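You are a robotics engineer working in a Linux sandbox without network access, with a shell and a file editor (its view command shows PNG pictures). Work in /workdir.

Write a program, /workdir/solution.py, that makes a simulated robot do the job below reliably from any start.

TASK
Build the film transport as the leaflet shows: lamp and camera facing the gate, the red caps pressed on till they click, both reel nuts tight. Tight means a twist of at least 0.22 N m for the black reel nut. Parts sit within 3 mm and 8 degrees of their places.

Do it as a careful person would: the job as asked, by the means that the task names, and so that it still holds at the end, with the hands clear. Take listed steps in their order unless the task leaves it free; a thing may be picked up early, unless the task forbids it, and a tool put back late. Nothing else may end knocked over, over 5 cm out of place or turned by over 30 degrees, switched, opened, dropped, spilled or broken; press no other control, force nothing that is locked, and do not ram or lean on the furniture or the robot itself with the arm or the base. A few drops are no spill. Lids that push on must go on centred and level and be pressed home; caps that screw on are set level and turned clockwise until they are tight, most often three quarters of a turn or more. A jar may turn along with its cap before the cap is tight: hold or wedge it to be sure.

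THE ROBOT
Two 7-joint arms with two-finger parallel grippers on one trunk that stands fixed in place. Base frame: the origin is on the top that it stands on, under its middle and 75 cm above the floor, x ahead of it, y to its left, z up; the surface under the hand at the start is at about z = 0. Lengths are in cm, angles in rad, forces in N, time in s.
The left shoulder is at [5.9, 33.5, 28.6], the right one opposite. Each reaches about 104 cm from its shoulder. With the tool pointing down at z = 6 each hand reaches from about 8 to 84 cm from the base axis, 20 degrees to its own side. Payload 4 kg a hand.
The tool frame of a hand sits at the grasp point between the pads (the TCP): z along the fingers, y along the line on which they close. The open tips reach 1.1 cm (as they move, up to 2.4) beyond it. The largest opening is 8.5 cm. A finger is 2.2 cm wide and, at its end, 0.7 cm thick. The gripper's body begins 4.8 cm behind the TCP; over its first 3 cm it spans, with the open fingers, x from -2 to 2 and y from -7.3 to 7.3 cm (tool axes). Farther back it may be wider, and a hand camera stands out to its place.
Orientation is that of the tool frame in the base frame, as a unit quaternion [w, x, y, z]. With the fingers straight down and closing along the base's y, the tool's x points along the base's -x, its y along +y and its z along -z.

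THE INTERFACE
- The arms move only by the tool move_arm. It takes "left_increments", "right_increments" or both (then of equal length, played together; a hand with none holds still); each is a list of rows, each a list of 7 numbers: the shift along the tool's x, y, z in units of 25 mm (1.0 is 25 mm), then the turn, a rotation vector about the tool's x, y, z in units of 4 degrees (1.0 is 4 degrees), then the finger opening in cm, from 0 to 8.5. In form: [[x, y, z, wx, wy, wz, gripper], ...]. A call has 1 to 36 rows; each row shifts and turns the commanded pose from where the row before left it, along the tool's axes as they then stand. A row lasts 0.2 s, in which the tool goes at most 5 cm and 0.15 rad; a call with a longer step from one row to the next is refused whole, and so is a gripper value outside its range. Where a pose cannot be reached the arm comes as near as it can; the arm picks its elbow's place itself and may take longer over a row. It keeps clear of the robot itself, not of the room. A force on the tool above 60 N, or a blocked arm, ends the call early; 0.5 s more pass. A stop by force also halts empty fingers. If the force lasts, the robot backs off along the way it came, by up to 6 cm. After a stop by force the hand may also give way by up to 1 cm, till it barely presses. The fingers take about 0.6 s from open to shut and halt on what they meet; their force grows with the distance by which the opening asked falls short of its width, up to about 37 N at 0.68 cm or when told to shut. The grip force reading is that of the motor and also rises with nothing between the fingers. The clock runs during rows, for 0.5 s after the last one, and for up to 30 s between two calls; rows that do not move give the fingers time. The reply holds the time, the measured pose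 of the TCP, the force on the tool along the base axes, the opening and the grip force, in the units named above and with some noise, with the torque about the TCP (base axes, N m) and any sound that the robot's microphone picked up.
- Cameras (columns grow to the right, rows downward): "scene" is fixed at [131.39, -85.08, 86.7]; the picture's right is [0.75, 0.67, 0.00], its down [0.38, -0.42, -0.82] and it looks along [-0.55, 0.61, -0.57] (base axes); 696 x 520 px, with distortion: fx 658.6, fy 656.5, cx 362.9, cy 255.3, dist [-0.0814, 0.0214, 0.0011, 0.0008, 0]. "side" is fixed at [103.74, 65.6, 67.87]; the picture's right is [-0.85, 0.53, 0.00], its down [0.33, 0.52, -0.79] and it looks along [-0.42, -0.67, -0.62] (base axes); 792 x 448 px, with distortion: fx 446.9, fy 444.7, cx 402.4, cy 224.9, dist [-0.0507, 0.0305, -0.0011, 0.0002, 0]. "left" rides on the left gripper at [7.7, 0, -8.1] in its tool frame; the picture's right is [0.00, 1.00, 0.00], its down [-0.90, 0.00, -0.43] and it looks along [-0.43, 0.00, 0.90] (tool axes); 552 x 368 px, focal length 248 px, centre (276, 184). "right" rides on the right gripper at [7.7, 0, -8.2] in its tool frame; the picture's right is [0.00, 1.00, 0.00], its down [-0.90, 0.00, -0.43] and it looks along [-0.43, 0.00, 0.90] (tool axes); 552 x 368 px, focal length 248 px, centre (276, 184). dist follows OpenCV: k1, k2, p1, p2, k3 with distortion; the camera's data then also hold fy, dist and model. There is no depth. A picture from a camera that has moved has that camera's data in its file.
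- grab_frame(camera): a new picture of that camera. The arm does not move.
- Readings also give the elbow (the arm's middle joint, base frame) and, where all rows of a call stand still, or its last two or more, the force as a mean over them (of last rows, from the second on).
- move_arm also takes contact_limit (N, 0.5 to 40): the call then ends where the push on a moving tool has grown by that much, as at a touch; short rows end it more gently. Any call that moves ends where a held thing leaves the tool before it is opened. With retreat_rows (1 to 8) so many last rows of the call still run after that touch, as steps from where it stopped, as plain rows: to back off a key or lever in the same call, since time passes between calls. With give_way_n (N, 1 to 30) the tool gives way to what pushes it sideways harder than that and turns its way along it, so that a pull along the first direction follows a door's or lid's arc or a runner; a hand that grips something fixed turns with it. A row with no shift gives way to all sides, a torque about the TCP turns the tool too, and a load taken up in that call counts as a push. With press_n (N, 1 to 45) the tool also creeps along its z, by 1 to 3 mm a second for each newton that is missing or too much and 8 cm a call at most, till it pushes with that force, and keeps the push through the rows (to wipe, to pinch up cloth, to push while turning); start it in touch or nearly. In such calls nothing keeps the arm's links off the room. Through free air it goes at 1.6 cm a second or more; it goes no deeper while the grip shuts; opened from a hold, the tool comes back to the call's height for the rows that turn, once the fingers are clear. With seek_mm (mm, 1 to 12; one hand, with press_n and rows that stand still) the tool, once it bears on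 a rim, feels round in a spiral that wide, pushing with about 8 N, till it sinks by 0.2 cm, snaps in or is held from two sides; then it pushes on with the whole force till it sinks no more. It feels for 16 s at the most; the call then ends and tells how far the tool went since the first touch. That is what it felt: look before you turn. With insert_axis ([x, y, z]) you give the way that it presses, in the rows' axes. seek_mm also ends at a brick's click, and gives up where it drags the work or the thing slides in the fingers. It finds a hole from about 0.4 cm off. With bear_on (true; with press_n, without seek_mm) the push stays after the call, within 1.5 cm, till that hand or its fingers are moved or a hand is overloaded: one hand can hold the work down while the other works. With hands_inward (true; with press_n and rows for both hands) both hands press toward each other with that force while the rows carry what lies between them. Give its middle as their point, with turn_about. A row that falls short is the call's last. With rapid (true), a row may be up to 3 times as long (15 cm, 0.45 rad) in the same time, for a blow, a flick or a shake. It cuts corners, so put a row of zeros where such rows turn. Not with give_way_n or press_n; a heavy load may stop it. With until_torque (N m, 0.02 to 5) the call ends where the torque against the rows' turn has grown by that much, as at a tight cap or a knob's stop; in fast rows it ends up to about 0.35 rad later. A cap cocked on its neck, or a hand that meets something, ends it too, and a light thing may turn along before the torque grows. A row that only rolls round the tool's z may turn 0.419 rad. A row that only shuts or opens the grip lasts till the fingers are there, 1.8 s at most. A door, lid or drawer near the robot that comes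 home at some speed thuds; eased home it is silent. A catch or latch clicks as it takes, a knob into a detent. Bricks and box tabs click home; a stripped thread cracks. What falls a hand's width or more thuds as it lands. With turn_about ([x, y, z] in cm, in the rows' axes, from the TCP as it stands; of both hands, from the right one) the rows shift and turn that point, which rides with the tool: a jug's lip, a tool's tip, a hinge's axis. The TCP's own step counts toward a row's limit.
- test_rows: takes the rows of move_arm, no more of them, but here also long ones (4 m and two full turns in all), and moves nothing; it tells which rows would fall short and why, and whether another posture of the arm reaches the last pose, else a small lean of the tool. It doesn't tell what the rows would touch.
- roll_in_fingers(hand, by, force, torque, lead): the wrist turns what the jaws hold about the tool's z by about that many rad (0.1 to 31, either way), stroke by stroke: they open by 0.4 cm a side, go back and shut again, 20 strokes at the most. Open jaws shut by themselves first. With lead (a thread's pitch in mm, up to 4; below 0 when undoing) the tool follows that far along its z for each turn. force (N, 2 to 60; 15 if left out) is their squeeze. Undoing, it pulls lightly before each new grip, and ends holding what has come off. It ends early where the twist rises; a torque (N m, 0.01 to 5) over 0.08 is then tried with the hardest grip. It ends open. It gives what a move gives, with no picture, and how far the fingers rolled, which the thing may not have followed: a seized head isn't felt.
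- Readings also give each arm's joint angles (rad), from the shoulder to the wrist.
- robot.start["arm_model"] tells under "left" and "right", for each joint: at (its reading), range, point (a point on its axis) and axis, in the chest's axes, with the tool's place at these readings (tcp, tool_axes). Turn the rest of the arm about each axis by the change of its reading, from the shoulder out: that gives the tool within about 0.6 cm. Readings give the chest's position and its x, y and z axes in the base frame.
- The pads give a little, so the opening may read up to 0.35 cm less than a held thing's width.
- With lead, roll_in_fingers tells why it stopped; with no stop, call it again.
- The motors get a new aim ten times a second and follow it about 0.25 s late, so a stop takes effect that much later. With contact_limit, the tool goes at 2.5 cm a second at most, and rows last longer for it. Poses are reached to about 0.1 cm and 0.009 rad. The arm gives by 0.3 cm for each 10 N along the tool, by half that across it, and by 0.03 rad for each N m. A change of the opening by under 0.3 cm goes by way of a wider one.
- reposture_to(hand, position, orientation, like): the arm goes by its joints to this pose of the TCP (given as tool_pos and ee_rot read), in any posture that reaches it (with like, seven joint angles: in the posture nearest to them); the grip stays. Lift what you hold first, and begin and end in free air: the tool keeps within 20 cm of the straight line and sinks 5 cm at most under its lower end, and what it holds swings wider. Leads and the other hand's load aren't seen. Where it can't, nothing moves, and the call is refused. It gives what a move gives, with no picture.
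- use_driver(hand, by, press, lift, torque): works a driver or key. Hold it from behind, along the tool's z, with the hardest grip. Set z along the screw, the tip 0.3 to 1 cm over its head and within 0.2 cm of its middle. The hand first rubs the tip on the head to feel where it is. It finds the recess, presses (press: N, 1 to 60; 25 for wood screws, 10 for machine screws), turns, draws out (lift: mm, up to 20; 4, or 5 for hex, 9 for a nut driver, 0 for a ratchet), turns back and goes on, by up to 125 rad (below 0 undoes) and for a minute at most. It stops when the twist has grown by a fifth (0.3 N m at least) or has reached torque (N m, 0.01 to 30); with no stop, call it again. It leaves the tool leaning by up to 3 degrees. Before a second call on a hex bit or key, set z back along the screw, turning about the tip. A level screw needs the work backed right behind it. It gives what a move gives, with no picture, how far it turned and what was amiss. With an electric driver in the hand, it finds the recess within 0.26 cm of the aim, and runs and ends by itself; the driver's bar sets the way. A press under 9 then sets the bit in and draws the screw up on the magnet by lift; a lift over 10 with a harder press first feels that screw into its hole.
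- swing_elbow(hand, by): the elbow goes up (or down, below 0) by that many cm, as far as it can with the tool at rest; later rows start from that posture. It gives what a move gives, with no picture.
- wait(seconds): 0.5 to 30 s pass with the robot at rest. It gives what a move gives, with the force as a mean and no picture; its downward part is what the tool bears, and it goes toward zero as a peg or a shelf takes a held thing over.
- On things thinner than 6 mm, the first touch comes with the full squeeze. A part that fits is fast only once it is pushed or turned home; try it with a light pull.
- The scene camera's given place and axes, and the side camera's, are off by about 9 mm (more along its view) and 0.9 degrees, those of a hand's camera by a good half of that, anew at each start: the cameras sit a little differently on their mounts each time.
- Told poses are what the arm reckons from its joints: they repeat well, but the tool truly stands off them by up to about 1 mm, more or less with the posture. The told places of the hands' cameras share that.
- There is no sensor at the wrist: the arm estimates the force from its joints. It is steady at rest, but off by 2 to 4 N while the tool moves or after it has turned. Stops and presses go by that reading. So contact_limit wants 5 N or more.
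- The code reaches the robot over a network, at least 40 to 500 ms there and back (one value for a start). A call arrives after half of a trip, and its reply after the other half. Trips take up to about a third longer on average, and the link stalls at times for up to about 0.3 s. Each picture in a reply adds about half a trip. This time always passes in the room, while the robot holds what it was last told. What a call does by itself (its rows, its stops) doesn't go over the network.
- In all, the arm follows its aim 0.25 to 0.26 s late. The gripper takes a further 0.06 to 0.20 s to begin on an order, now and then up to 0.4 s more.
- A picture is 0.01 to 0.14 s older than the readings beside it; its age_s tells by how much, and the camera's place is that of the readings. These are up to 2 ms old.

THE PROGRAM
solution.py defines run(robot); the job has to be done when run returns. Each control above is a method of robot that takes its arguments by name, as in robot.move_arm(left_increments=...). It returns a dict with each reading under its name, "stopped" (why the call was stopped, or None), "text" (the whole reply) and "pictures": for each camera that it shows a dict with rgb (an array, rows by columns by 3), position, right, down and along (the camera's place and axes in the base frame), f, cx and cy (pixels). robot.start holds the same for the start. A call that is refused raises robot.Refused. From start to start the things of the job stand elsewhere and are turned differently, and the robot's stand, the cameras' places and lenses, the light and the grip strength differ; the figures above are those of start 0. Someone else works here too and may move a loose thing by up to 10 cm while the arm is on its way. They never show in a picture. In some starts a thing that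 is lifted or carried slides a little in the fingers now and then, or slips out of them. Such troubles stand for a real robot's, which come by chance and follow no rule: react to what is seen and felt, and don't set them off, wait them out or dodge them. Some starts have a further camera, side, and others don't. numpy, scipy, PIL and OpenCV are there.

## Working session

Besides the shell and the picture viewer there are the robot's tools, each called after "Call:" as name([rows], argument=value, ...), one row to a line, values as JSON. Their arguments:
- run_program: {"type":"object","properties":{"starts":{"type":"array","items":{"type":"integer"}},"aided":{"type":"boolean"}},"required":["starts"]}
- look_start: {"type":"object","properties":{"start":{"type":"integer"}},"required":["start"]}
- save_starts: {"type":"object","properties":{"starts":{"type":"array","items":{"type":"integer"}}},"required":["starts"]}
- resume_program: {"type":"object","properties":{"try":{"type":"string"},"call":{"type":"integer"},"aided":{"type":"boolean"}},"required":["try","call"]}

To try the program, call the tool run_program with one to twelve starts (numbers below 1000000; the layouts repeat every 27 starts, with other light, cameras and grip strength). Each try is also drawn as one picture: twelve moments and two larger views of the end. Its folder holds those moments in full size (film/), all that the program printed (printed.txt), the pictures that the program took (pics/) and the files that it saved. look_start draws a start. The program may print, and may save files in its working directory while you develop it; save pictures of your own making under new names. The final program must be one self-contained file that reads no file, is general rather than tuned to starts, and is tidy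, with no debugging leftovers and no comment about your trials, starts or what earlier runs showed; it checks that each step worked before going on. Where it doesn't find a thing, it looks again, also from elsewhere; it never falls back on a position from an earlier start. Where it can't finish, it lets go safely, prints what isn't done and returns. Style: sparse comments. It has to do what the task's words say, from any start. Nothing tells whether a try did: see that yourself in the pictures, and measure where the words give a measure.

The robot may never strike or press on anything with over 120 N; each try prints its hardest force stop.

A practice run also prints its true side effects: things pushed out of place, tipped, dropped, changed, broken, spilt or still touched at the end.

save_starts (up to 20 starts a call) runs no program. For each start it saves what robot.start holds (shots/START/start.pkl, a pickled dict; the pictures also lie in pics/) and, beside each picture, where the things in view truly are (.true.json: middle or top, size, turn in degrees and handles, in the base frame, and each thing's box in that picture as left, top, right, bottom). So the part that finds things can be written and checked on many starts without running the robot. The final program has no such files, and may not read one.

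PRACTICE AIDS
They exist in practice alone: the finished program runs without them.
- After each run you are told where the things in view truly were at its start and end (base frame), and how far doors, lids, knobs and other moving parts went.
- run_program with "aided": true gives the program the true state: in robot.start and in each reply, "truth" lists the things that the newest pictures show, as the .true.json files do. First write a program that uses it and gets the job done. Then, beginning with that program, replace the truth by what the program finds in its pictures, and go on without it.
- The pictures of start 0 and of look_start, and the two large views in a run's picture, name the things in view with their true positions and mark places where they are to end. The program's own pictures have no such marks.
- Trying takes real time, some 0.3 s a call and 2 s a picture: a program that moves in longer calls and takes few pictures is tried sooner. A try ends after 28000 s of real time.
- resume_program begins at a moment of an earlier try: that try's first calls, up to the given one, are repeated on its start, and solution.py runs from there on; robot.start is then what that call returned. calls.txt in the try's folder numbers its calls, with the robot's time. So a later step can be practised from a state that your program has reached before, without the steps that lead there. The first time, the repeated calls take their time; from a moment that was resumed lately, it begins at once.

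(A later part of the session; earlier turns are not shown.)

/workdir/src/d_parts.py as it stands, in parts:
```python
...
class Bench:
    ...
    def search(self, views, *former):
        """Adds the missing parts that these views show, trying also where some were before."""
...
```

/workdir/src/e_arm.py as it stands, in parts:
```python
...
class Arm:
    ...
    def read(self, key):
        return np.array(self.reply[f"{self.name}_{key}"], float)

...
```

```bash
cd /workdir && grep -n "CAP = " -A3 src/b_model.py; grep -n "red cap on the right corner" runs/017_start293/out.txt | head; awk '/===== red cap on the right corner/{f=1} /===== red cap on the left inner|===== reel/{if(f)exit} f' runs/017_start293/out.txt | cut -c1-210 | head -70
```

```text
96:CAP = Kind("red cap", 4, Shape(drum(0.9, -0.7, 0.7, "red"), drum(0.33, -0.7, -0.7), step=0.2), round_holds(1.8, 0.7))
97-PLATTER = Kind("reel platter", 2,
98-               Shape(drum(4.6, -0.95, -0.65, "metal"), drum(1.22, -0.65, 0.95), drum(0.45, 0.95, 0.95), step=0.45),
99-               [(box(0, 1.22, (-0.65, 0.95)), 1, 0)], rests=((0, 0),))
172:[664|21m|p81] ===== red cap on the right corner pin
195:[798|26m|p88] SETBACK the red cap on the right corner pin does not go home
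198:[814|26m|p89] ===== red cap on the right corner pin
208:[866|27m|p95] ===== red cap on the right corner pin
[664|21m|p81] ===== red cap on the right corner pin
[677|21m|p84] found red cap [ 70.26 -35.82 1.8 ] 0 0.8
[677|21m|p84] ends 0.93 1.0
[684|21m|p85] pick right red cap [ 70.28 -35.82 1.8 ] cost 1.5 lean [0. 0.] err 0
[690|21m|p85] gripped 1.77 1.8
[694|21m|p86] in hand [ 0.01 -0.05 -0.06 -0.07] [([-0.01, 0. , -0. , -0. , -0. , -0. ]), ([ 1.5 , -0.01, 0.55, 0. , -1.21, -0. ])]
[694|21m|p86] held err 0
[694|21m|p86] deck [-0.06 0.21 0. ] 566 0.58
[698|21m|p86] lowered 0.06 [ 0.01 -0.01] [0.03 0.04]
[715|22m|p86] pressed [-0. 0.91 -0.44] False
[727|23m|p86] pressed [-0.63 1.84 -1.26] False
[730|23m|p87] in hand [ 0.01 -0.01 -0.01 -0.01] [([-0.02, 0. , -0. , -0. , -0. , -0. ]), ([ 1.68, 0.01, 0.51, 0. , 0.24, -0. ])]
[730|23m|p87] held err 0
[730|23m|p87] deck [ 0.03 -0.01 -0.05] 588 0.61
[734|23m|p87] lowered 0.03 [0.04 0.05] [0.03 0.04]
[750|24m|p87] pressed [ 0.04 1.91 -1.28] False
[762|24m|p87] pressed [-0.1 2.98 -3.7 ] False
[764|24m|p88] in hand [ 0.02 -0.07 -0.07 -0.06] [([-0.04, 0. , -0. , -0. , 0. , 0. ]), ([ 1.6 , -0.01, 0.4 , 0. , 3.23, -0. ])]
[764|24m|p88] held err 0
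[764|24m|p88] deck [-0.01 -0.02 0.04] 580 0.62
[768|24m|p88] lowered 0.02 [0.03 0.06] [0.03 0.04]
[785|25m|p88] pressed [ 0.46 0.79 -0.41] False
[798|26m|p88] pressed [ 1.24 2.17 -1.39] False
[798|26m|p88] SETBACK the red cap on the right corner pin does not go home
[802|26m|p89] in hand [ 0.01 -0.09 -0.09 -0.08] [([-0., -0., -0., 0., -0., 0.]), ([-0.42, -0. , -0.17, 0. , -0.28, 0. ])]
[802|26m|p89] held err 6
[814|26m|p89] ===== red cap on the right corner pin
[826|26m|p92] found red cap [ 52.19 -30.37 2. ] 90 0.68
[832|27m|p93] ends -0.64 0.96
[839|27m|p93] elbow 3.8 3.4 [-0.5 1. -0.2 1.3 -0.6 1.5 2.5] [-0.05 -0.04 -0.04 -0. -0. 0. ]
[839|27m|p93] resync [-0.07 -0.06 -0. -0. -0. -0. ]
[841|27m|p94] pick right red cap [ 52.23 -30.4 2. ] cost 12.5 lean [52.51 37.5 ] err 90
[848|27m|p94] gripped 1.77 1.8
[848|27m|p94] rearrange red cap [ 52.58 -32.92 2.5 ] [0. 0. 1.] 12
[857|27m|p95] in hand [ 0.48 -0.51 0.33 -0.51] [([-0.07, 0. , -0. , 0. , 0.04, -0.04]), ([ 0.01, 0. , 0.13, -0. , 9.66, -0.03])]
[857|27m|p95] held err 0
[866|27m|p95] ===== red cap on the right corner pin
[872|28m|p95] elbow 2.9 2.3 [ 0.3 0.6 0.4 1.7 -0.3 0.9 -1.3] [ 0.08 0.04 -0.09 0. 0. -0. ]
[872|28m|p95] resync [ 0.13 0.03 -0.1 0. 0. -0. ]
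[882|28m|p98] found red cap [ 52.65 -32.78 1.8 ] 0 0.86
[882|28m|p98] ends 0.93 1.0
[886|28m|p99] pick right red cap [ 52.66 -32.79 1.8 ] cost 2.3 lean [0. 0.] err 0
[892|28m|p99] gripped 1.8 1.8
[897|28m|p100] in hand [ 0.38 -0.57 -0.58 -0.57] [([-0.01, -0. , 0. , 0. , -0. , 0. ]), ([-0.12, 0. , 0.14, 0. , -3.22, -0. ])]
[897|28m|p100] held err 0
[897|28m|p100] deck [ 0. -0.02 -0.04] 293 0.78
[901|28m|p100] lowered 0.08 [0.03 0.01] [0.03 0.04]
[908|28m|p100] pressed [ 0.02 0.08 -0.02] True
[911|29m|p101] deck [0.02 0. 0.03] 259 0.73
[911|29m|p101] fitted? 0.79 0.25 0.6
```

```bash
cd /workdir && grep -E '^\[(68[4-9]|69[0-9]|715|727|730)\|' runs/017_start293/all.txt | cut -c1-330 | head -30; ls runs/017_start293/pics | sed -n '168,180p'; cat show.py | head -30
```

```text
[684|21m|p84] move_arm r {'right_increments': 16} [ 70.21 -35.77 12.85] F [-0.6 1.5 -0.1] w 8.48 J [ 0. 0.9 0.2 0.9 -0.2 1.3 0.1] 
[684|21m|p85] follow reel nut [-0.09 0.04 -0. ] 0.64 0.3
[684|21m|p85] follow red cap [ 0.02 -0. -0. ] 0.7 0.77
[684|21m|p85] pick right red cap [ 70.28 -35.82 1.8 ] cost 1.5 lean [0. 0.] err 0
[685|21m|p85] move_arm r {'right_increments': 1} [ 70.3 -35.82 12.3 ] F [-0.1 -0.1 -0.9] w 3.81 J [ 0. 1. 0.2 0.9 -0.2 1.3 0.1] 
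[689|21m|p85] move_arm r {'right_increments': 17, 'contact_limit': 7} [ 70.29 -35.82 4.09] F [1.7 1.1 0.8] w 3.81 J [ 0. 1.1 0.2 1. -0.2 1.1 0.1] 
[690|21m|p85] move_arm r {'right_increments': 1} [ 70.29 -35.82 4.1 ] F [1.4 1.2 0.8] w 1.77 J [ 0. 1. 0.2 1. -0.2 1.1 0.1] 
[690|21m|p85] gripped 1.77 1.8
[692|21m|p85] move_arm r {'right_increments': 5} [ 70.26 -35.82 13.54] F [-0.4 -0.1 -0.9] w 1.77 J [ 0. 0.9 0.2 0.9 -0.1 1.3 0.1] 
[694|21m|p85] move_arm r {'right_increments': 7} [ 58.66 -20.75 13.56] F [-0.3 -0.2 -0.2] w 1.48 J [ 0.3 0.7 0.2 1.4 -0.1 1. -0.1] 
[694|21m|p86] in hand [ 0.01 -0.05 -0.06 -0.07] [([-0.01, 0. , -0. , -0. , -0. , -0. ]), ([ 1.5 , -0.01, 0.55, 0. , -1.21, -0. ])]
[694|21m|p86] held err 0
[694|21m|p86] deck [-0.06 0.21 0. ] 566 0.58
[695|21m|p86] move_arm r {'right_increments': 2} [ 58.56 -20.55 11.89] F [0.8 0.4 0.5] w 1.48 J [ 0.3 0.7 0.2 1.4 -0.1 1. -0.1] 
[698|21m|p86] move_arm r {'right_increments': 8, 'contact_limit': 7} [ 58.59 -20.6 10.18] F [-1.4 -0.8 3.4] w 1.48 J [ 0.3 0.7 0.2 1.5 -0.1 0.9 -0.1] stopped in row 8 (right hand): the force on the tool changed by as much as was asked; the commanded pose now lies on the row's line, as far along as the tool got
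[698|21m|p86] lowered 0.06 [ 0.01 -0.01] [0.03 0.04]
[715|22m|p86] move_arm r {'right_increments': 4, 'press_n': 18, 'seek_mm': 4} [ 58.58 -19.68 9.68] F [-7.1 -2.1 10.4] w 1.48 J [ 0.4 0.8 0.2 1.4 -0.1 1. -0.2] the right tool went since the first touch: [-0.04, 0.91, -0.47]
[715|22m|p86] pressed [-0. 0.91 -0.44] False
[727|23m|p86] move_arm r {'right_increments': 4, 'press_n': 28, 'seek_mm': 4} [ 57.95 -18.75 8.86] F [-2.4 0.5 2.9] w 1.48 J [ 0.3 0.8 0.1 1.5 -0.1 0.9 -0.1] the right tool went since the first touch: [-0.63, 0.94, -0.81] stopped in row 4 (right hand): it sank and bears again, or is held from two sides; the commanded pose is now
[727|23m|p86] pressed [-0.63 1.84 -1.26] False
[730|23m|p86] move_arm r {'right_increments': 3} [ 58.6 -20.6 13.45] F [-1.2 0.3 -0.4] w 1.48 J [ 0.3 0.7 0.2 1.4 -0.1 1. -0.1] 
[730|23m|p87] in hand [ 0.01 -0.01 -0.01 -0.01] [([-0.02, 0. , -0. , -0. , -0. , -0. ]), ([ 1.68, 0.01, 0.51, 0. , 0.24, -0. ])]
[730|23m|p87] held err 0
[730|23m|p87] deck [ 0.03 -0.01 -0.05] 588 0.61
373_right.png
380_right.json
380_right.png
382_right.json
382_right.png
385_right.json
385_right.png
387_right.json
387_right.png
391_right.json
391_right.png
397_right.json
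397_right.png
"""show.py RUN_startS PIC [px] : views before a bench dump, with model overlay"""
from sim import *
def show(run,pics,px=26,n=300,back=3):
    V,cams,decks=rviews(run); rows=[]
    for k in pics:
        b,p,pl=loadb(f'runs/{run}/dbg/bench{k:03d}.pkl'); print(k,'deck',b.deck[:2,3],p.kind.name,p.position,'z',p.pose[:3,2],[(q.kind.name,q.position.round(1).tolist(),round(np.degrees(q.tilt))) for q in b.parts if 0<np.linalg.norm(q.position-p.position)<8]); ims=[]
        for i in range(k-back+1,k+1):
            v=V[i]; im,f=crop(v,p.position,px,n)
            if i==k-1: ims.append(im.copy())
            for q in b.parts:
                pp,vis=q.shape.outline(moved(inverse(q.pose),v.eye)); dots(im,f(moved(q.pose,pp[vis])))
            ims.append(im)
        rows.append(np.hstack(ims))
    return rows
if __name__=='__main__':
    rows=[]
    for a in sys.argv[1:]:
        r,p,px=a.split(':'); rows+=show(r,[int(x) for x in p.split(',')],int(px))
    cv2.imwrite('v/a.png',np.vstack(rows))
```

```bash
cd /workdir && cat src/e_arm.py
```

```text
# ---------------------------------------------------------------- the arms

DOWN = np.diag([1.0, -1, -1])
OPEN = 8.5
UPPER_ARM, FOREARM, HAND_LENGTH = 42.08, 31.43, 30.95
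LEAST_BEND = 0.2


class Setback(Exception):
    """A step did not work."""


def lean_and_yaw(rotation):
    x, z = rotation[..., 0], rotation[..., 2]
    level = x - (z - Z) * (x[..., 2] / (z[..., 2] - 1 - 1e-9))[..., None]
    return swing(-Z, z), np.arctan2(level[..., 1], level[..., 0])


def hand_pose(position, yaw=0.0, lean=np.zeros(3)):
    return pose(position, rot(lean) @ rot(Z * yaw) @ DOWN)


class Arm:
    """One arm. `aim` mirrors the commanded pose, from which the robot counts its rows."""

    def __init__(self, robot, name, side):
        self.robot, self.name, self.side, self.reply = robot, name, side, robot.start
        self.shoulder = np.array([5.9, 33.5 * side, 28.6])
        self.home = hand_pose((47, 41 * side, 28))
        self.aim, self.opening, self.clicked, self.stopped = self.tool, OPEN, False, None
        self.misses, self.failures = [np.zeros(3)], []
        self.camera = Camera(inverse(self.tool) @ told_pose(self.picture()))

    def read(self, key):
        return np.array(self.reply[f"{self.name}_{key}"], float)

    @property
    def tool(self):
        return pose(self.read("tool_pos"), Rotation.from_quat(np.roll(self.read("ee_rot"), -1)).as_matrix())

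    @property
    def width(self):
        return float(self.read("grip_width"))

    def request(self, control, **arguments):
        try:
            return getattr(self.robot, control)(**arguments)
        except self.robot.Refused as refusal:
            raise Setback(f"the robot refused {control} ({refusal})") from refusal

    def picture(self):
        return self.request("grab_frame", camera=self.name)["pictures"][self.name]

    def look(self):
        return View(self.picture(), self.camera, self.width)

    def bearing(self, T):
        out = T[..., :3, 3] - self.shoulder
        return np.arctan2(out[..., 1], out[..., 0])

    def roll(self, T):
        return wrap(lean_and_yaw(T[..., :3, :3])[1] - self.bearing(T))

    def joints(self, T, swivel=0.0):
        """Where elbow and wrist are for a tool pose, with the elbow swung this far from its highest."""
        wrist = T[..., :3, 3] - HAND_LENGTH * T[..., :3, 2]
        span, out = np.linalg.norm(wrist - self.shoulder, axis=-1, keepdims=True), unit(wrist - self.shoulder)
        along = np.minimum((span ** 2 + UPPER_ARM ** 2 - FOREARM ** 2) / (2 * span), UPPER_ARM)
        up = unit(Z - out * out[..., 2:])
        aside = np.sqrt(UPPER_ARM ** 2 - along ** 2) * (up * np.cos(swivel) + np.cross(out, up) * np.sin(swivel))
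        return self.shoulder + along * out + aside, wrist

    def posture(self, T):
        """The joint angles for tool poses, with the elbow up and the forearm twisted least."""
        elbow, wrist = self.joints(T)
        upper, fore, hinge = elbow - self.shoulder, unit(wrist - elbow), unit(np.cross(Z, wrist - self.shoulder))
        R = np.stack([np.cross(hinge, fore), hinge, fore], -2) @ T[..., :3, :3]
        way = np.sign(R[..., 0, 2])
        pan, twist, turn = self.side * np.arctan2([hinge[..., 0], way * R[..., 1, 2], -way * R[..., 2, 1]],
                                                  [hinge[..., 1], way * R[..., 0, 2], way * R[..., 2, 0]])
        return np.stack([pan, angle(upper, Z), 0 * pan, angle(upper, fore), twist, way * angle(R[..., 2], Z), turn], -1)

    def strain(self, T):
        """How awkward tool poses are for the arm; infinite out of reach."""
        T = shifted(T, np.maximum(13 - T[..., 2, 3:], 0) * Z)
        wrist, lean = self.joints(T)[1], angle(T[..., :3, 2], -Z)
        span, (twist, bend, turn) = np.linalg.norm(wrist - self.shoulder, axis=-1), self.posture(T).T[4:]
        cost = (lean / 0.45) ** 2 + lean + 0.5 * (turn / 2.5) ** 2 + 2 * ramp(span, 66, 71)
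        cost += ramp(np.abs(bend), 0.25, 0) + ramp(bend * np.cos(twist), 0.35, LEAST_BEND)
        able = (lean < 1) & (np.abs(turn) < 2.95) & (span < 71) & (span > 27) & (bend < 1.95) & (wrist[..., 0] > 20)
        return np.where(able, cost, np.inf)

    def misgivings(self, T):
        """A cost for working at poses round the far side of the leaflet, or like those that have failed."""
        cost = 4 * ramp(-self.side * T[..., 1, 3], 12, 22) * ramp(T[..., 0, 3], 52, 42)
        for failed in self.failures:
            alike = (T[..., :3, 1] @ failed[:3, 1]) ** 2 * ramp(angle(T[..., :3, 2], failed[:3, 2]), 1.2, 0)
            tips_apart = np.linalg.norm((T - failed) @ (0, 0, tip_reach(3), 1), axis=-1)
            cost += (tips_apart < 5) * (0.5 + 1.5 * alike) + 2.5 * alike * ramp(tips_apart, 0.6, 0.1)
        return cost

    def over(self, position, roll=0.0):
        """A pose at a position that leans out only as far as the reach asks for."""
        bearing = self.bearing(pose(position))
        poses = [hand_pose(position, bearing + roll, rot(Z * bearing) @ -Y * rad(lean)) for lean in range(-15, 50, 5)]
        return min(poses[::-1], key=self.strain)

    def line(self, a, b, step=4.5, arc=0.13):
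        """Poses from a to b that turn the way round which the wrist allows."""
        (lean_a, yaw_a), (lean_b, _) = lean_and_yaw(a[:3, :3]), lean_and_yaw(b[:3, :3])
        turn = self.roll(b) - self.roll(a) + self.bearing(b) - self.bearing(a)
        if abs(wrap(turn)) < 0.25:
            turn = wrap(turn)
        count = max(np.linalg.norm((b - a)[:3, 3]) / step, np.hypot(turn, np.linalg.norm(lean_b - lean_a)) / arc)
        return [hand_pose(a[:3, 3] + t * (b - a)[:3, 3], yaw_a + t * turn, lean_a + t * (lean_b - lean_a))
                for t in np.linspace(0, 1, int(count) + 2)[1:]]

    def rows(self, poses):
        steps = [inverse(a) @ b for a, b in zip([self.aim] + poses, poses)]
        rows = [np.r_[s[:3, 3] / 2.5, rotvec(s[:3, :3]) / rad(4), self.opening].round(6).tolist() for s in steps]
        return {f"{self.name}_increments": rows}

    def call(self, control, **arguments):
        self.reply = self.request(control, **arguments)
        self.clicked |= bool(re.search("^heard.*(snap|click)", self.reply["text"], re.MULTILINE))
        trace(2, control, arm=self, arguments=arguments)
        self.stopped = self.reply["stopped"] or ("out of reach" if "out of reach" in self.reply["text"] else None)
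        return self.stopped

    def play(self, poses, **options):
        """Sends the tool through the poses, a row for each. Returns why it stopped, if it did."""
        for start in range(0, len(poses), 36):
            batch = poses[start:start + 36]
            stopped = self.call("move_arm", **self.rows(batch), **options)
            self.aim = self.tool if stopped or "press_n" in options else batch[-1]
            if stopped:
                return stopped

    def go(self, *targets, step=4.5, **options):
        return self.play([T for a, b in zip((self.aim,) + targets, targets) for T in self.line(a, b, step)], **options)

    def fly(self, *targets):
        """Moves through free air and comes to rest at the last target."""
        for _ in range(3):
            poses = [T for a, b in zip((self.aim,) + targets, targets) for T in self.line(a, b)]
            stopped = self.play(poses + poses[-1:] * 2)
            if stopped:
                raise Setback(f"the {self.name} arm stopped: {stopped}")
            error = difference(self.tool, self.aim)
            if not self.lift_elbow() and np.linalg.norm(error[:3]) < 0.17 and np.linalg.norm(error[3:]) < 0.016:
                self.aim = nudged(self.aim, 0.4 * error)
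                return
            trace(1, "resync", error)
            self.aim, targets = self.tool, (shifted(targets[-1], 0.4 * Z), targets[-1])
        if np.linalg.norm(error[:3]) > 0.35 or np.linalg.norm(error[3:]) > 0.04:
            raise Setback(f"the {self.name} arm falls short")

    def reposture(self, T):
        quaternion = np.roll(Rotation.from_matrix(T[:3, :3]).as_quat(), 1)
        self.call("reposture_to", hand=self.name, position=T[:3, 3].tolist(), orientation=quaternion.tolist(),
                  like=self.posture(T).tolist())
        self.aim = self.tool

    def follow(self, route):
        """Flies along a route; by the joints and higher up where the wrist would flip over or run out of turn."""
        angles = np.r_[[self.read("joint angles")], self.posture(np.array(route))]
        jumps, bends = np.abs(np.diff(angles, axis=0)).max(1), angles[1:, 5] * np.cos(angles[1:, 4])
        rough = np.flatnonzero((jumps > 1.3) | (bends < LEAST_BEND))
        if len(rough) and len(route) > 3:
            first, last = max(rough[0] - 1, 0), min(rough[-1] + 2, len(route) - 1)
            trace(1, "hop", first, last, len(route), angles[0].round(1), angles[1].round(1), angles[-1].round(1))
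            self.fly(*route[1:first], shifted(route[first], 5 * Z))
            for T in route[last:first:-8][::-1]:
                self.reposture(shifted(T, 5 * Z))
            route = route[last - 1:]
        self.fly(*route[1:])

    def lift_elbow(self):
        """Takes the elbow back up once it has drifted aside. Tells whether it rose."""
        height = self.read("elbow")[2]
        sag = self.joints(self.tool)[0][2] - height
        if sag > 2.5:
            self.call("swing_elbow", hand=self.name, by=float(sag))
            trace(1, "elbow", round(sag, 1), round(self.read("elbow")[2] - height, 1), self.read("joint angles").round(1), difference(self.tool, self.aim))
        return self.read("elbow")[2] > height + 0.5

    def reaches(self, T):
        above = shifted(T, max(14 - T[2, 3], 0) * Z)
        text = self.request("test_rows", **self.rows(self.line(self.aim, above, 12, 0.4) + [T]))["text"]
        trace(2 - ("short" in text), "reach", self.name, T[:3, 3], T[:3, 2], text[:200])
        return "short" not in text or "another posture of the arm reaches" in text

    def grip(self, opening):
        self.opening = float(min(opening, OPEN))
        self.play([self.aim])

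    def press(self, force, **options):
        self.play([self.aim] * 4, press_n=force, **options)

    def feel_down(self, force):
        self.press(force, seek_mm=4, insert_axis=(-self.aim[2, :3]).tolist())

    def unwind(self):
        """Brings the arm, well clear of everything, into the posture in which its wrist turns freely both ways."""
        for goal in ((*self.aim[:2, 3], max(self.aim[2, 3], 20)), (50, 35 * self.side, 34)):
            self.go(pose(goal, self.aim[:3, :3]))
        self.reposture(hand_pose((50, 37 * self.side, 32)))
        self.fly(self.home)
```

```bash
cd /workdir && python3 - <<'P'
import glob,cv2,numpy as np
F=sorted(glob.glob('runs/017_start293/pics/*.png'))
F=[f for f in F if not f.split('/')[-1].startswith('000')]
print(len(F),F[83:90])
ims=[cv2.imread(F[i-1]) for i in (85,86,89,100)]
ims=[cv2.resize(im[90:290,126:426],None,fx=2,fy=2,interpolation=cv2.INTER_CUBIC) for im in ims]
cv2.imwrite('v/a.png',np.vstack([np.hstack(ims[:2]),np.hstack(ims[2:])]))
P
```

```text
129 ['runs/017_start293/pics/387_right.png', 'runs/017_start293/pics/391_right.png', 'runs/017_start293/pics/397_right.png', 'runs/017_start293/pics/405_right.png', 'runs/017_start293/pics/413_right.png', 'runs/017_start293/pics/420_right.png', 'runs/017_start293/pics/428_right.png']
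```

View /workdir/v/a.png

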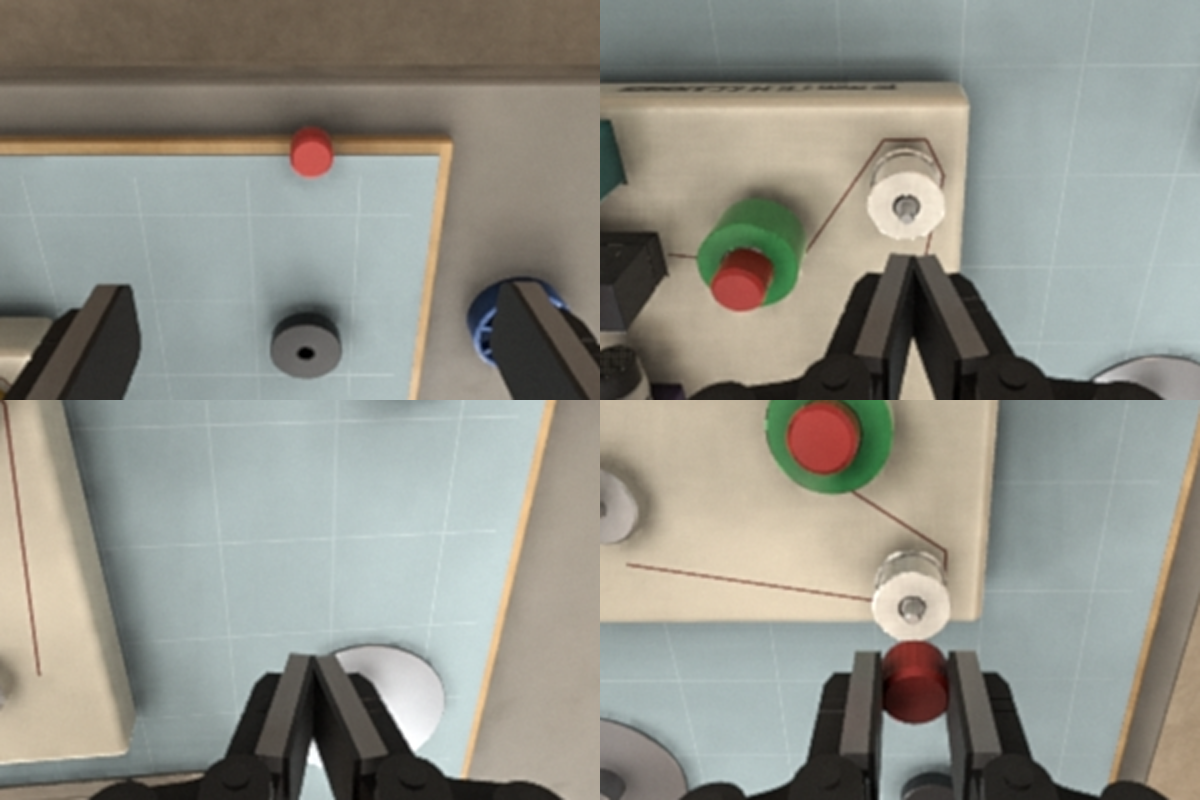

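```bash
cd /workdir && python3 - <<'P'
import glob,cv2,numpy as np
im=cv2.imread('runs/017_start293/pics/397_right.png')
im=(255*(im/255.)**0.6).astype(np.uint8)
cv2.imwrite('v/a.png',cv2.resize(im[180:,126:426],None,fx=3,fy=3,interpolation=cv2.INTER_CUBIC))
P
python3 - <<'P'
import glob,re,collections
# width change between grip and later, and in-hand quality, over all dev runs
rows=[]
for f in sorted(glob.glob('/workdir/runs/01[3-7]_*/all.txt')):
    kind=None;w0=None;w=None
    for l in open(f):
        m=re.search(r'\] pick \w+ (.*?) \[',l)
        if m: kind=m[1]
        m=re.search(r' w ([\d.]+) J',l)
        if m: w=float(m[1])
        m=re.search(r'gripped ([\d.]+)',l)
        if m: w0=float(m[1])
        m=re.search(r'in hand \[([^\]]*)\]',l)
        if m:
            q=[float(x) for x in m[1].split()]
            rows.append((max(q),round(w-w0,2),kind,f.split('/')[-2],l.split()[0]))
print(len(rows))
for r in sorted(rows)[:25]: print(r)
print()
for r in sorted(rows,key=lambda r:-abs(r[1]))[:15]: print(r)
P
```

```text
1267
(0.01, -0.32, 'red cap', '017_start293', '[802|26m|p89]')
(0.01, -0.29, 'red cap', '017_start293', '[694|21m|p86]')
(0.01, -0.29, 'red cap', '017_start293', '[730|23m|p87]')
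(0.02, -0.32, 'red cap', '017_start293', '[764|24m|p88]')
(0.08, 0.0, 'white roller', '016_start262', '[476|14m|p62]')
(0.21, 0.0, 'film gate', '013_start121', '[154|5m|p29]')
(0.23, 0.0, 'white roller', '014_start151', '[457|12m|p61]')
(0.25, 0.0, 'pressure plate', '016_start252', '[812|22m|p80]')
(0.25, 0.0, 'pressure plate', '017_start274', '[183|7m|p29]')
(0.26, 0.0, 'film gate', '016_start247', '[155|5m|p26]')
(0.27, 0.0, 'red cap', '014_start152', '[1026|24m|p132]')
(0.27, 0.0, 'white roller', '016_start261', '[507|16m|p60]')
(0.28, -0.04, 'white roller', '013_start128', '[422|10m|p55]')
(0.28, -0.03, 'pressure plate', '014_start142', '[187|6m|p32]')
(0.28, 0.0, 'film gate', '014_start158', '[140|5m|p26]')
(0.28, 0.0, 'film gate', '017_start270', '[219|8m|p33]')
(0.28, 0.0, 'red cap', '013_start124', '[906|20m|p102]')
(0.28, 0.0, 'red cap', '014_start152', '[748|19m|p95]')
(0.28, 0.0, 'red cap', '014_start158', '[680|18m|p82]')
(0.28, 0.0, 'white roller', '016_start253', '[447|12m|p61]')
(0.28, 0.0, 'white roller', '016_start263', '[487|14m|p66]')
(0.29, 0.0, 'camera', '013_start126', '[257|7m|p40]')
(0.29, 0.0, 'pressure plate', '014_start152', '[249|7m|p40]')
(0.29, 0.0, 'pressure plate', '016_start260', '[245|8m|p40]')
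(0.29, 0.0, 'pressure plate', '016_start261', '[251|8m|p37]')

(0.02, -0.32, 'red cap', '017_start293', '[764|24m|p88]')
(0.01, -0.32, 'red cap', '017_start293', '[802|26m|p89]')
(0.01, -0.29, 'red cap', '017_start293', '[694|21m|p86]')
(0.01, -0.29, 'red cap', '017_start293', '[730|23m|p87]')
(0.89, -0.1, 'blue core', '014_start147', '[856|22m|p93]')
(0.62, -0.08, 'white roller', '014_start156', '[570|19m|p68]')
(0.68, -0.08, 'white roller', '014_start161', '[616|16m|p68]')
(0.86, -0.08, 'blue core', '015_start216', '[882|30m|p96]')
(0.72, -0.08, 'brass spacer', '016_start255', '[412|13m|p56]')
(0.69, -0.06, 'reel nut', '013_start113', '[953|23m|p92]')
(0.67, -0.06, 'brass spacer', '014_start158', '[350|9m|p49]')
(0.51, 0.05, 'red cap', '013_start127', '[651|16m|p82]')
(0.37, -0.05, 'red cap', '014_start156', '[661|21m|p80]')
(0.6, -0.04, 'reel platter', '013_start121', '[1042|21m|p141]')
(0.28, -0.04, 'white roller', '013_start128', '[422|10m|p55]')
```

View /workdir/v/a.png

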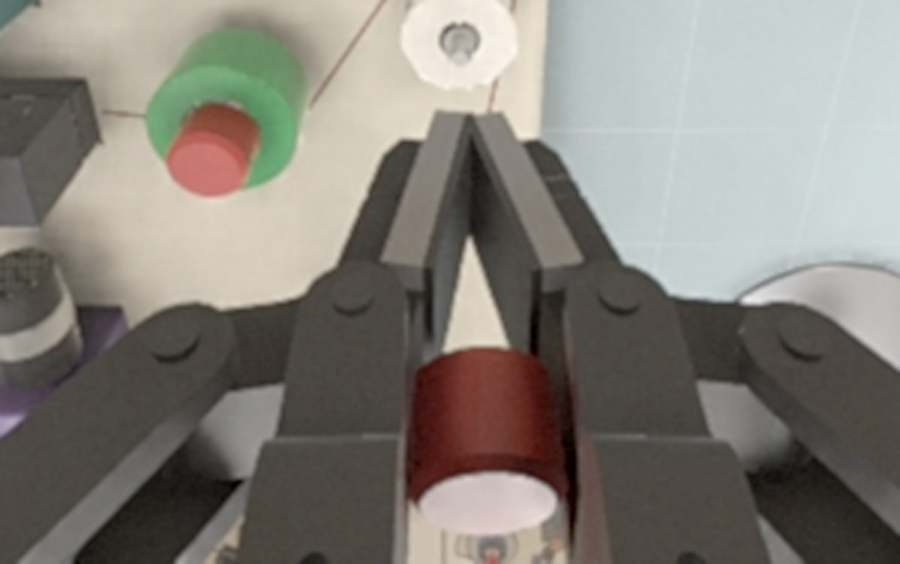

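```bash
cd /workdir && python3 - <<'P'
import glob,re,collections
rows=[];slips=[]
for f in sorted(glob.glob('/workdir/runs/01[3-7]_*/all.txt')):
    kind=None;w0=None;L=open(f).read().split('\n')
    for i,l in enumerate(L):
        m=re.search(r'\] pick \w+ (.*?) \[',l)
        if m: kind=m[1]
        m=re.search(r'gripped ([\d.]+) ([\d.]+)',l)
        if m: w0=float(m[1]) if abs(float(m[1])-float(m[2]))<=.2 else None; worst=0
        m=re.search(r' w (-?[\d.]+) J',l)
        if m and w0 is not None:
            w=float(m[1])
            if 'left the tool' in l:
                nxt=[re.search(r' w (-?[\d.]+) J',x)[1] for x in L[i+1:i+5] if ' J [' in x]
                slips.append((kind,w0,w,nxt[:2],f.split('/')[-2],l.split()[0])); w0=None; continue
            if "_increments': 1}" in l and w>w0+.3: w0=None; continue
            if abs(w-w0)>.09 and abs(w-w0)>worst+.03: worst=abs(w-w0); rows.append((round(w-w0,2),kind,f.split('/')[-2],l.split()[0],'press' if 'press_n' in l else 'lower' if 'contact' in l else ''))
for r in sorted(rows,key=lambda r:-abs(r[0]))[:25]: print(r)
print(len(slips))
for s in slips: print(s)
P
```

```text
(-3.6, 'reel nut', '015_start224', '[993|33m|p116]', '')
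(-3.4, 'camera', '015_start221', '[183|8m|p31]', '')
(-3.4, 'camera', '016_start255', '[260|9m|p39]', '')
(-2.88, 'sprocket', '015_start224', '[594|20m|p73]', '')
(-2.81, 'sprocket', '015_start221', '[411|15m|p56]', '')
(-2.43, 'reel platter', '015_start216', '[819|28m|p88]', '')
(-2.4, 'reel platter', '017_start296', '[842|23m|p104]', '')
(-1.8, 'red cap', '013_start125', '[602|14m|p78]', '')
(-1.6, 'brass spacer', '015_start222', '[380|12m|p51]', '')
(-1.48, 'brass spacer', '013_start121', '[225|7m|p38]', '')
(-0.52, 'red cap', '015_start219', '[923|30m|p99]', '')
(-0.29, 'red cap', '017_start293', '[694|21m|p85]', '')
(-0.26, 'sprocket', '013_start116', '[604|13m|p72]', '')
(-0.14, 'yellow core', '016_start261', '[987|28m|p104]', 'press')
(-0.13, 'brass spacer', '015_start231', '[452|15m|p55]', 'press')
(-0.13, 'blue core', '015_start231', '[830|29m|p89]', 'press')
(-0.12, 'blue core', '014_start158', '[799|22m|p94]', 'press')
(-0.12, 'blue core', '015_start224', '[943|32m|p111]', 'lower')
(-0.12, 'brass spacer', '016_start247', '[375|11m|p44]', 'press')
(-0.11, 'blue core', '014_start148', '[762|20m|p88]', 'press')
(-0.1, 'brass spacer', '013_start116', '[459|10m|p58]', 'lower')
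(-0.1, 'blue core', '013_start116', '[1010|22m|p111]', 'press')
(-0.1, 'brass spacer', '013_start122', '[298|8m|p41]', 'lower')
(-0.1, 'brass spacer', '013_start126', '[366|9m|p51]', 'lower')
(-0.1, 'blue core', '014_start147', '[856|22m|p92]', '')
29
('sprocket', 2.85, 0.0, ['3.87', '8.51'], '013_start116', '[605|13m|p72]')
('blue core', 4.99, 0.0, ['6.02', '8.51'], '013_start116', '[951|20m|p106]')
('brass spacer', 1.59, 0.0, ['2.6', '8.53'], '013_start121', '[194|6m|p34]')
('brass spacer', 1.48, 0.0, ['2.48', '8.53'], '013_start121', '[226|7m|p38]')
('pressure plate', 3.08, 0.0, ['4.11', '8.52'], '013_start125', '[170|4m|p31]')
('brass spacer', 1.49, 0.0, ['2.48', '8.53'], '013_start127', '[402|11m|p51]')
('brass spacer', 1.49, 0.0, ['2.48', '8.53'], '013_start127', '[455|12m|p58]')
('sprocket', 2.83, 0.0, ['3.89', '8.53'], '013_start128', '[483|11m|p60]')
('green roller', 3.52, 0.0, ['4.55', '8.53'], '014_start147', '[534|14m|p60]')
('red cap', 1.72, 0.0, ['2.68', '8.52'], '014_start161', '[771|20m|p82]')
('reel platter', 2.37, 0.0, ['3.41', '8.52'], '014_start161', '[946|25m|p98]')
('camera', 3.4, 0.0, ['4.48', '8.53'], '015_start216', '[222|9m|p34]')
('reel platter', 2.43, 0.0, ['3.48', '8.53'], '015_start216', '[820|28m|p88]')
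('camera', 3.4, 0.0, ['4.35', '8.53'], '015_start221', '[184|8m|p31]')
('sprocket', 2.81, 0.0, ['3.81', '8.53'], '015_start221', '[412|15m|p56]')
('reel nut', 3.56, 0.0, ['4.56', '8.53'], '015_start221', '[1080|38m|p111]')
('brass spacer', 1.6, 0.0, ['2.6', '8.48'], '015_start222', '[381|12m|p51]')
('white roller', 2.56, 0.0, ['3.6', '8.53'], '015_start224', '[475|16m|p59]')
('sprocket', 2.84, 0.0, ['3.88', '8.53'], '015_start224', '[562|19m|p69]')
('sprocket', 2.88, 0.0, ['3.88', '8.53'], '015_start224', '[594|20m|p73]')
('reel nut', 3.6, 0.0, ['4.64', '8.53'], '015_start224', '[994|33m|p116]')
('pressure plate', 2.39, 0.0, ['3.4', '8.53'], '016_start244', '[260|9m|p40]')
('film gate', 4.8, 0.0, ['5.77', '8.5'], '016_start252', '[143|5m|p25]')
('film gate', 4.8, 0.0, ['5.77', '8.5'], '016_start252', '[563|17m|p52]')
('camera', 3.4, 0.0, ['4.43', '8.53'], '016_start255', '[263|9m|p39]')
('brass spacer', 1.57, 0.0, ['2.6', '8.51'], '016_start263', '[341|11m|p48]')
('film gate', 4.8, 0.0, ['5.8', '8.48'], '017_start270', '[148|6m|p25]')
('film gate', 4.8, 0.0, ['5.8', '8.52'], '017_start270', '[271|9m|p37]')
('reel platter', 2.4, 0.0, ['3.4', '8.52'], '017_start296', '[842|23m|p104]')
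```

```bash
cd /workdir && cat src/b_model.py; grep -E '^\[9(1[5-9]|2[0-9]|3[0-9]|4[0-9])\|' runs/015_start219/all.txt | cut -c1-200 | head -24
```

```text
# ---------------------------------------------------------------- the kit and the gripper
# The deck's frame lies on the table under the deck's middle, with x pointing away from the leaflet.

MAT_TOP, DECK_TOP = 1.1, 4.1
LEFT_POSTS = {"corner pin": (6.6, 12.7), "inner pin": (4.19, 7.05), "spindle": (-4.37, 9.87)}
POCKETS = {"camera": (-6.47, 1.74, 1.74), "gate": (2.78, 1.14, 2.44), "lamp": (7.41, 1.34, 1.74)}
POCKET_FLOOR = DECK_TOP - 1
DECK_COLOUR = np.array([180, 170, 152])
FILM_PATH = np.array([(-3.91, 12.46), (6.39, 14.2), (7.91, 13.5), (7.91, 11.88), (2.68, 8.35), (2.17, 7.04),
                      (2.79, 2.54)])

TABLE = box((-60, 21.5), (-100, 50), (-3, 0))
MAT = box((-33.3, 18.5), 34.1, (-1, MAT_TOP))
LABEL = box((-35, -28), (-35, -20), (-3, 0))
DECK = box(9.5, 15, (0, DECK_TOP))
POSTS = [drum(radius, DECK_TOP, DECK_TOP + height, at=np.multiply(LEFT_POSTS[post], (1, side))) for side in (-1, 1)
         for post, radius, height in (("corner pin", 0.4, 3.9), ("inner pin", 0.4, 3.9), ("inner pin", 0.7, 1.0),
                                      ("spindle", 0.4, 4.35), ("spindle", 1.3, 0.9))]
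POCKET_RIMS = [box((x - half_x, x + half_x), half_y, (DECK_TOP, DECK_TOP)) for x, half_x, half_y in POCKETS.values()]
LEAFLET = box((-0.4, 0), 21, (0, 30.5))
LEAFLET_POSE = pose((-13.8, 0, MAT_TOP), rot(-Y * rad(30)))
LEAFLET_STAND = box((-33.3, -13.8), 21, (0, MAT_TOP + 0.3))
FIXTURES = [(Shape(DECK, step=0.6), np.eye(4)), (Shape(LEAFLET, step=0.6), LEAFLET_POSE), (Shape(*POSTS), np.eye(4)),
            (Shape(LEAFLET_STAND, step=0.6), np.eye(4))]


def tip_reach(opening):
    """How far the fingertips stand beyond the TCP; they swing on a linkage."""
    return np.sqrt(5.75 ** 2 - (opening / 2 - 0.57) ** 2) - 3.28


def finger_solids(opening, wider=0.0):
    """The room that pads, links and palm take up from one opening to a wider one; the pads come first."""
    tip, gap = tip_reach(opening), opening / 2
    links = ((1.1, gap, gap + 0.75, (tip - 3.75, tip)),
             (0.9, gap + 0.75, gap + 1.45, (tip - 3.75, tip - 1.2)),
             (1.95, gap + 0.1, gap + 3.0, (tip - 5.8, tip - 3.75)),
             (1.95, gap / 2, gap / 3 + 6.3, (-8.5, tip - 5.8)))
    return [box(half_x, (side * inner, side * (outer + wider / 2)), z) for half_x, inner, outer, z in links
            for side in (-1, 1)] + [box(2, 3, (-8.5, -4.4))]


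HAND_BODY = Shape(box(3.9, 4.4, (-14, -6.3)), drum(4.8, -35, -14), box((3.9, 10.5), 2.6, (-12.5, -6.6)), step=1.2)


@dataclass(eq=False)
class Kind:
    """A sort of part. Its frame is at the middle of its body, with z up as it is fitted and y along a lens.

    `holds` are the boxes that the pads may squeeze, each with the axis and a cost. `half_turn` is an axis about
    which it may be turned round unnoticed. `rests` are the turns about x and y, in degrees, at which it can lie.
    """
    name: str
    count: int
    shape: Shape
    holds: list
    half_turn: object = None
    rests: tuple = ((0, 0), (90, 0), (180, 0))

    def __post_init__(self):
        body = self.shape.solids[0]
        self.colour, self.round, self.width = body.colour, body.axis is not None, 2 * body.half[:2].min()
        self.likenesses = [np.eye(4)] + ([] if self.half_turn is None else [pose(rotation=rot(self.half_turn * np.pi))])


def round_holds(width, half):
    return [(box(0, width / 2, half), 1, 0), (box(0.35 * width, 0.35 * width, half), 2, 2)]


def sleeve(name, count, colour, radius, half, rings, width):
    marks = [drum(ring, z, z) for ring in rings for z in (-half, half)]
    shape = Shape(drum(radius, -half, half, colour), *marks, step=0.1 + 0.125 * radius)
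    return Kind(name, count, shape, round_holds(width, half), X, ((0, 0), (90, 0)))


GATE = Kind("film gate", 1,
            Shape(box(2.4, 1.1, 2.3, "black"), box(1.61, 0.22, (2.3, 2.3)), box(2.4, 1.1, (-0.25, -0.25)),
                  *[box(0.5, (y, y), (0.42, 1.18)) for y in (-1.1, 1.1)], step=0.4),
            [(box(2.4, 1.1, 2.3), 1, 0.2), (box(2.4, 1.1, 2.3), 0, 0)], Z, Kind.rests + ((0, 90),))
PLATE = Kind("pressure plate", 1, Shape(box(1.19, 0.58, (0.7, 2.05), "orange"), box(1.56, 0.12, (-2.05, 0.7))),
             [(box(1.19, 0.58, (0.7, 2.05)), axis, 0) for axis in (0, 1)] + [(box(1.56, 0.12, (-0.4, 0.7)), 0, 3)],
             Z, ((0, 0), (80, 0), (180, 0), (0, 90)))
CAMERA = Kind("camera", 1, Shape(box(1.7, 1.7, 2.4, "purple"), barrel(1.05, 1.7, 5.2, 0.7), step=0.4),
              [(box(1.7, 1.7, 2.4), 0, 0), (box(0.7, (-1.7, 5.2), (0, 1.4)), 1, 3)],
              rests=Kind.rests + ((0, 90), (0, -90), (-31, 0)))
LAMP = Kind("lamp house", 1, Shape(box(1.7, 1.3, 2.3, "teal"), barrel(0.9, 1.3, 1.9, 0.8, "metal"),
                                   *[box((x - 0.11, x + 0.11), 0.95, (2.3, 2.3)) for x in (-1.13, 0, 1.13)], step=0.4),
            [(box(1.7, 1.3, 2.3), 0, 0), (box(0.6, (-1.3, 1.9), (0.2, 1.4)), 1, 2)],
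            rests=Kind.rests + ((0, 90), (0, -90), (-75, 0)))
SPACER = sleeve("brass spacer", 2, "yellow", 0.8, 0.5, [0.44], 1.6)
WHITE_ROLLER = sleeve("white roller", 2, "pale", 1.27, 1, [0.43], 2.5)
GREEN_ROLLER = sleeve("green roller", 1, "green", 1.8, 1, [0.9, 0.44], 3.56)
SPROCKET = sleeve("sprocket", 1, "dull", 1.36, 1, [0.44], 2.85)
BLUE_CORE = sleeve("blue core", 1, "blue", 2.5, 0.8, [2.27, 1.3], 4.97)
YELLOW_CORE = sleeve("yellow core", 1, "yellow", 2.5, 0.8, [2.27, 1.3], 4.97)
CAP = Kind("red cap", 4, Shape(drum(0.9, -0.7, 0.7, "red"), drum(0.33, -0.7, -0.7), step=0.2), round_holds(1.8, 0.7))
PLATTER = Kind("reel platter", 2,
               Shape(drum(4.6, -0.95, -0.65, "metal"), drum(1.22, -0.65, 0.95), drum(0.45, 0.95, 0.95), step=0.45),
               [(box(0, 1.22, (-0.65, 0.95)), 1, 0)], rests=((0, 0),))
NUT = Kind("reel nut", 2, Shape(drum(1.8, -0.3, 0.7, "black"), drum(1.45, -0.7, -0.3), drum(0.42, 0.7, 0.7),
                                drum(0.42, -0.7, -0.7)), [(box(0, 1.78, (-0.3, 0.7)), 1, 0)])
RACK = Kind("plate rack", 1, Shape(box(2.05, 0.7, 0.75, "black"), box(1.61, 0.22, (0.75, 0.75))),
            [], Z, ((0, 0), (90, 0)))
KINDS = (CAMERA, LAMP, BLUE_CORE, YELLOW_CORE, GREEN_ROLLER, PLATE, CAP, SPACER, GATE, PLATTER, NUT, RACK, WHITE_ROLLER,
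         SPROCKET)


@dataclass(eq=False)
class Place:
    """Where a part belongs on the deck. It goes down by `entry` to get there; off centre, it snags `snag` short."""
    name: str
    kind: Kind
    pose: np.ndarray
    entry: float
    snag: float


def in_pocket(kind, pocket, height, yaw, entry=1.0):
    T = pose((POCKETS[pocket][0], 0, POCKET_FLOOR + height), rot(Z * rad(yaw)))
    return Place(kind.name, kind, T, entry, entry)


def on_posts(left, right, post, height, entry, snag):
    x, y = LEFT_POSTS[post]
    return [Place(f"{kind.name} on the {side} {post}", kind, pose((x, sign * y, DECK_TOP + height)), entry, snag)
            for kind, side, sign in ((left, "left", 1), (right, "right", -1))]


THREAD_LENGTH, THREAD_PITCH = 0.78, 0.125
PLACES = [in_pocket(GATE, "gate", 2.3, 90),
          in_pocket(PLATE, "gate", 4.1, 90, 2.55),
          in_pocket(CAMERA, "camera", 2.4, -90),
          in_pocket(LAMP, "lamp", 2.3, 90),
          *on_posts(SPACER, SPACER, "corner pin", 0.5, 3.9, 3.05),
          *on_posts(WHITE_ROLLER, WHITE_ROLLER, "corner pin", 2, 2.9, 2.05),
          *on_posts(SPROCKET, GREEN_ROLLER, "inner pin", 2, 2.9, 2.05),
          *on_posts(CAP, CAP, "inner pin", 3.72, 0.85, 0.72),
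          *on_posts(CAP, CAP, "corner pin", 3.72, 0.85, 0.72),
          *on_posts(PLATTER, PLATTER, "spindle", 1.85, 3.45, 3.4),
          *on_posts(BLUE_CORE, YELLOW_CORE, "spindle", 2, 3.15, 1.56),
          *on_posts(NUT, NUT, "spindle", 3.5 + THREAD_LENGTH, 0.8, 0.8)]


[917|30m|p99] move_arm r {'right_increments': 17, 'contact_limit': 7} [ 61.43 -28.87 4.06] F [ 1. -0.9 0. ] w 3.77 J [ 0.1 0.9 0.1 1.4 -0.1 0.9 -0. ] 
[918|30m|p99] move_arm r {'right_increments': 1} [ 61.43 -28.87 4.06] F [-0.7 -0.6 -0.7] w 1.8 J [ 0.1 0.9 0.1 1.4 -0.1 0.8 -0. ] 
[918|30m|p99] gripped 1.8 1.8
[920|30m|p99] move_arm r {'right_increments': 5} [ 61.41 -28.83 13.49] F [ 0.1 -0.7 -2.1] w 1.77 J [ 0.1 0.7 0.1 1.4 -0.1 1.1 -0. ] 
[923|30m|p99] move_arm r {'right_increments': 7} [ 58.76 -15.85 13.46] F [ 0.3 -3.1 0.1] w 1.28 J [ 0.3 0.7 -0. 1.4 0. 1.1 0.2] 
[923|30m|p99] SETBACK the red cap slipped out
[924|30m|p99] move_arm r {'right_increments': 1} [ 58.76 -15.86 13.45] F [ 0.1 -3.2 0.2] w 2.84 J [ 0.3 0.7 -0. 1.4 0. 1.1 0.2] 
[926|30m|p99] move_arm r {'right_increments': 3} [ 58.76 -15.85 13.45] F [ 0. -3.2 0.2] w 8.53 J [ 0.3 0.7 -0. 1.4 0. 1.1 0.2] 
[926|30m|p99] ===== red cap on the right corner pin
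[930|30m|p99] move_arm r {'right_increments': 14} [ 58.18 -14.39 12.96] F [ 1.3 -1.5 -1.9] w 8.53 J [ 0.1 0.8 -0.4 1.4 0.3 1.1 1.4] 
[935|30m|p100] move_arm r {'right_increments': 16} [ 58.69 -15.9 13.05] F [ 2.2 -0.3 -1.7] w 8.53 J [ 0.3 0.7 0. 1.4 -0. 1. 0. ] 
[940|31m|p101] move_arm r {'right_increments': 16} [ 59.31 -17.39 12.93] F [ 0.2 -0.6 -2. ] w 8.53 J [ 0.5 0.8 0.4 1.4 -0.3 1.1 -1.3] 
[940|31m|p102] try red cap [ 54.5 -13.25 5.4 ] (([ 54.57, -13.34, 4.8 ]), 0.8, 0.57)
[940|31m|p102] try red cap [ 55.75 -14. 5.4 ] (([ 54.57, -13.34, 4.8 ]), 0.8, 0.57)
[940|31m|p102] found red cap [ 54.57 -13.34 4.8 ] 0 0.8
[940|31m|p102] ends 0.93 1.0
[940|31m|p102] plan
[940|31m|p102] reach right [ 54.18 -13.57 7.06] [-0. -0. -1.] every row is in reach
[940|31m|p102] reach right [ 58.32 -15.99 10.08] [ 0. -0. -1.] every row is in reach
```

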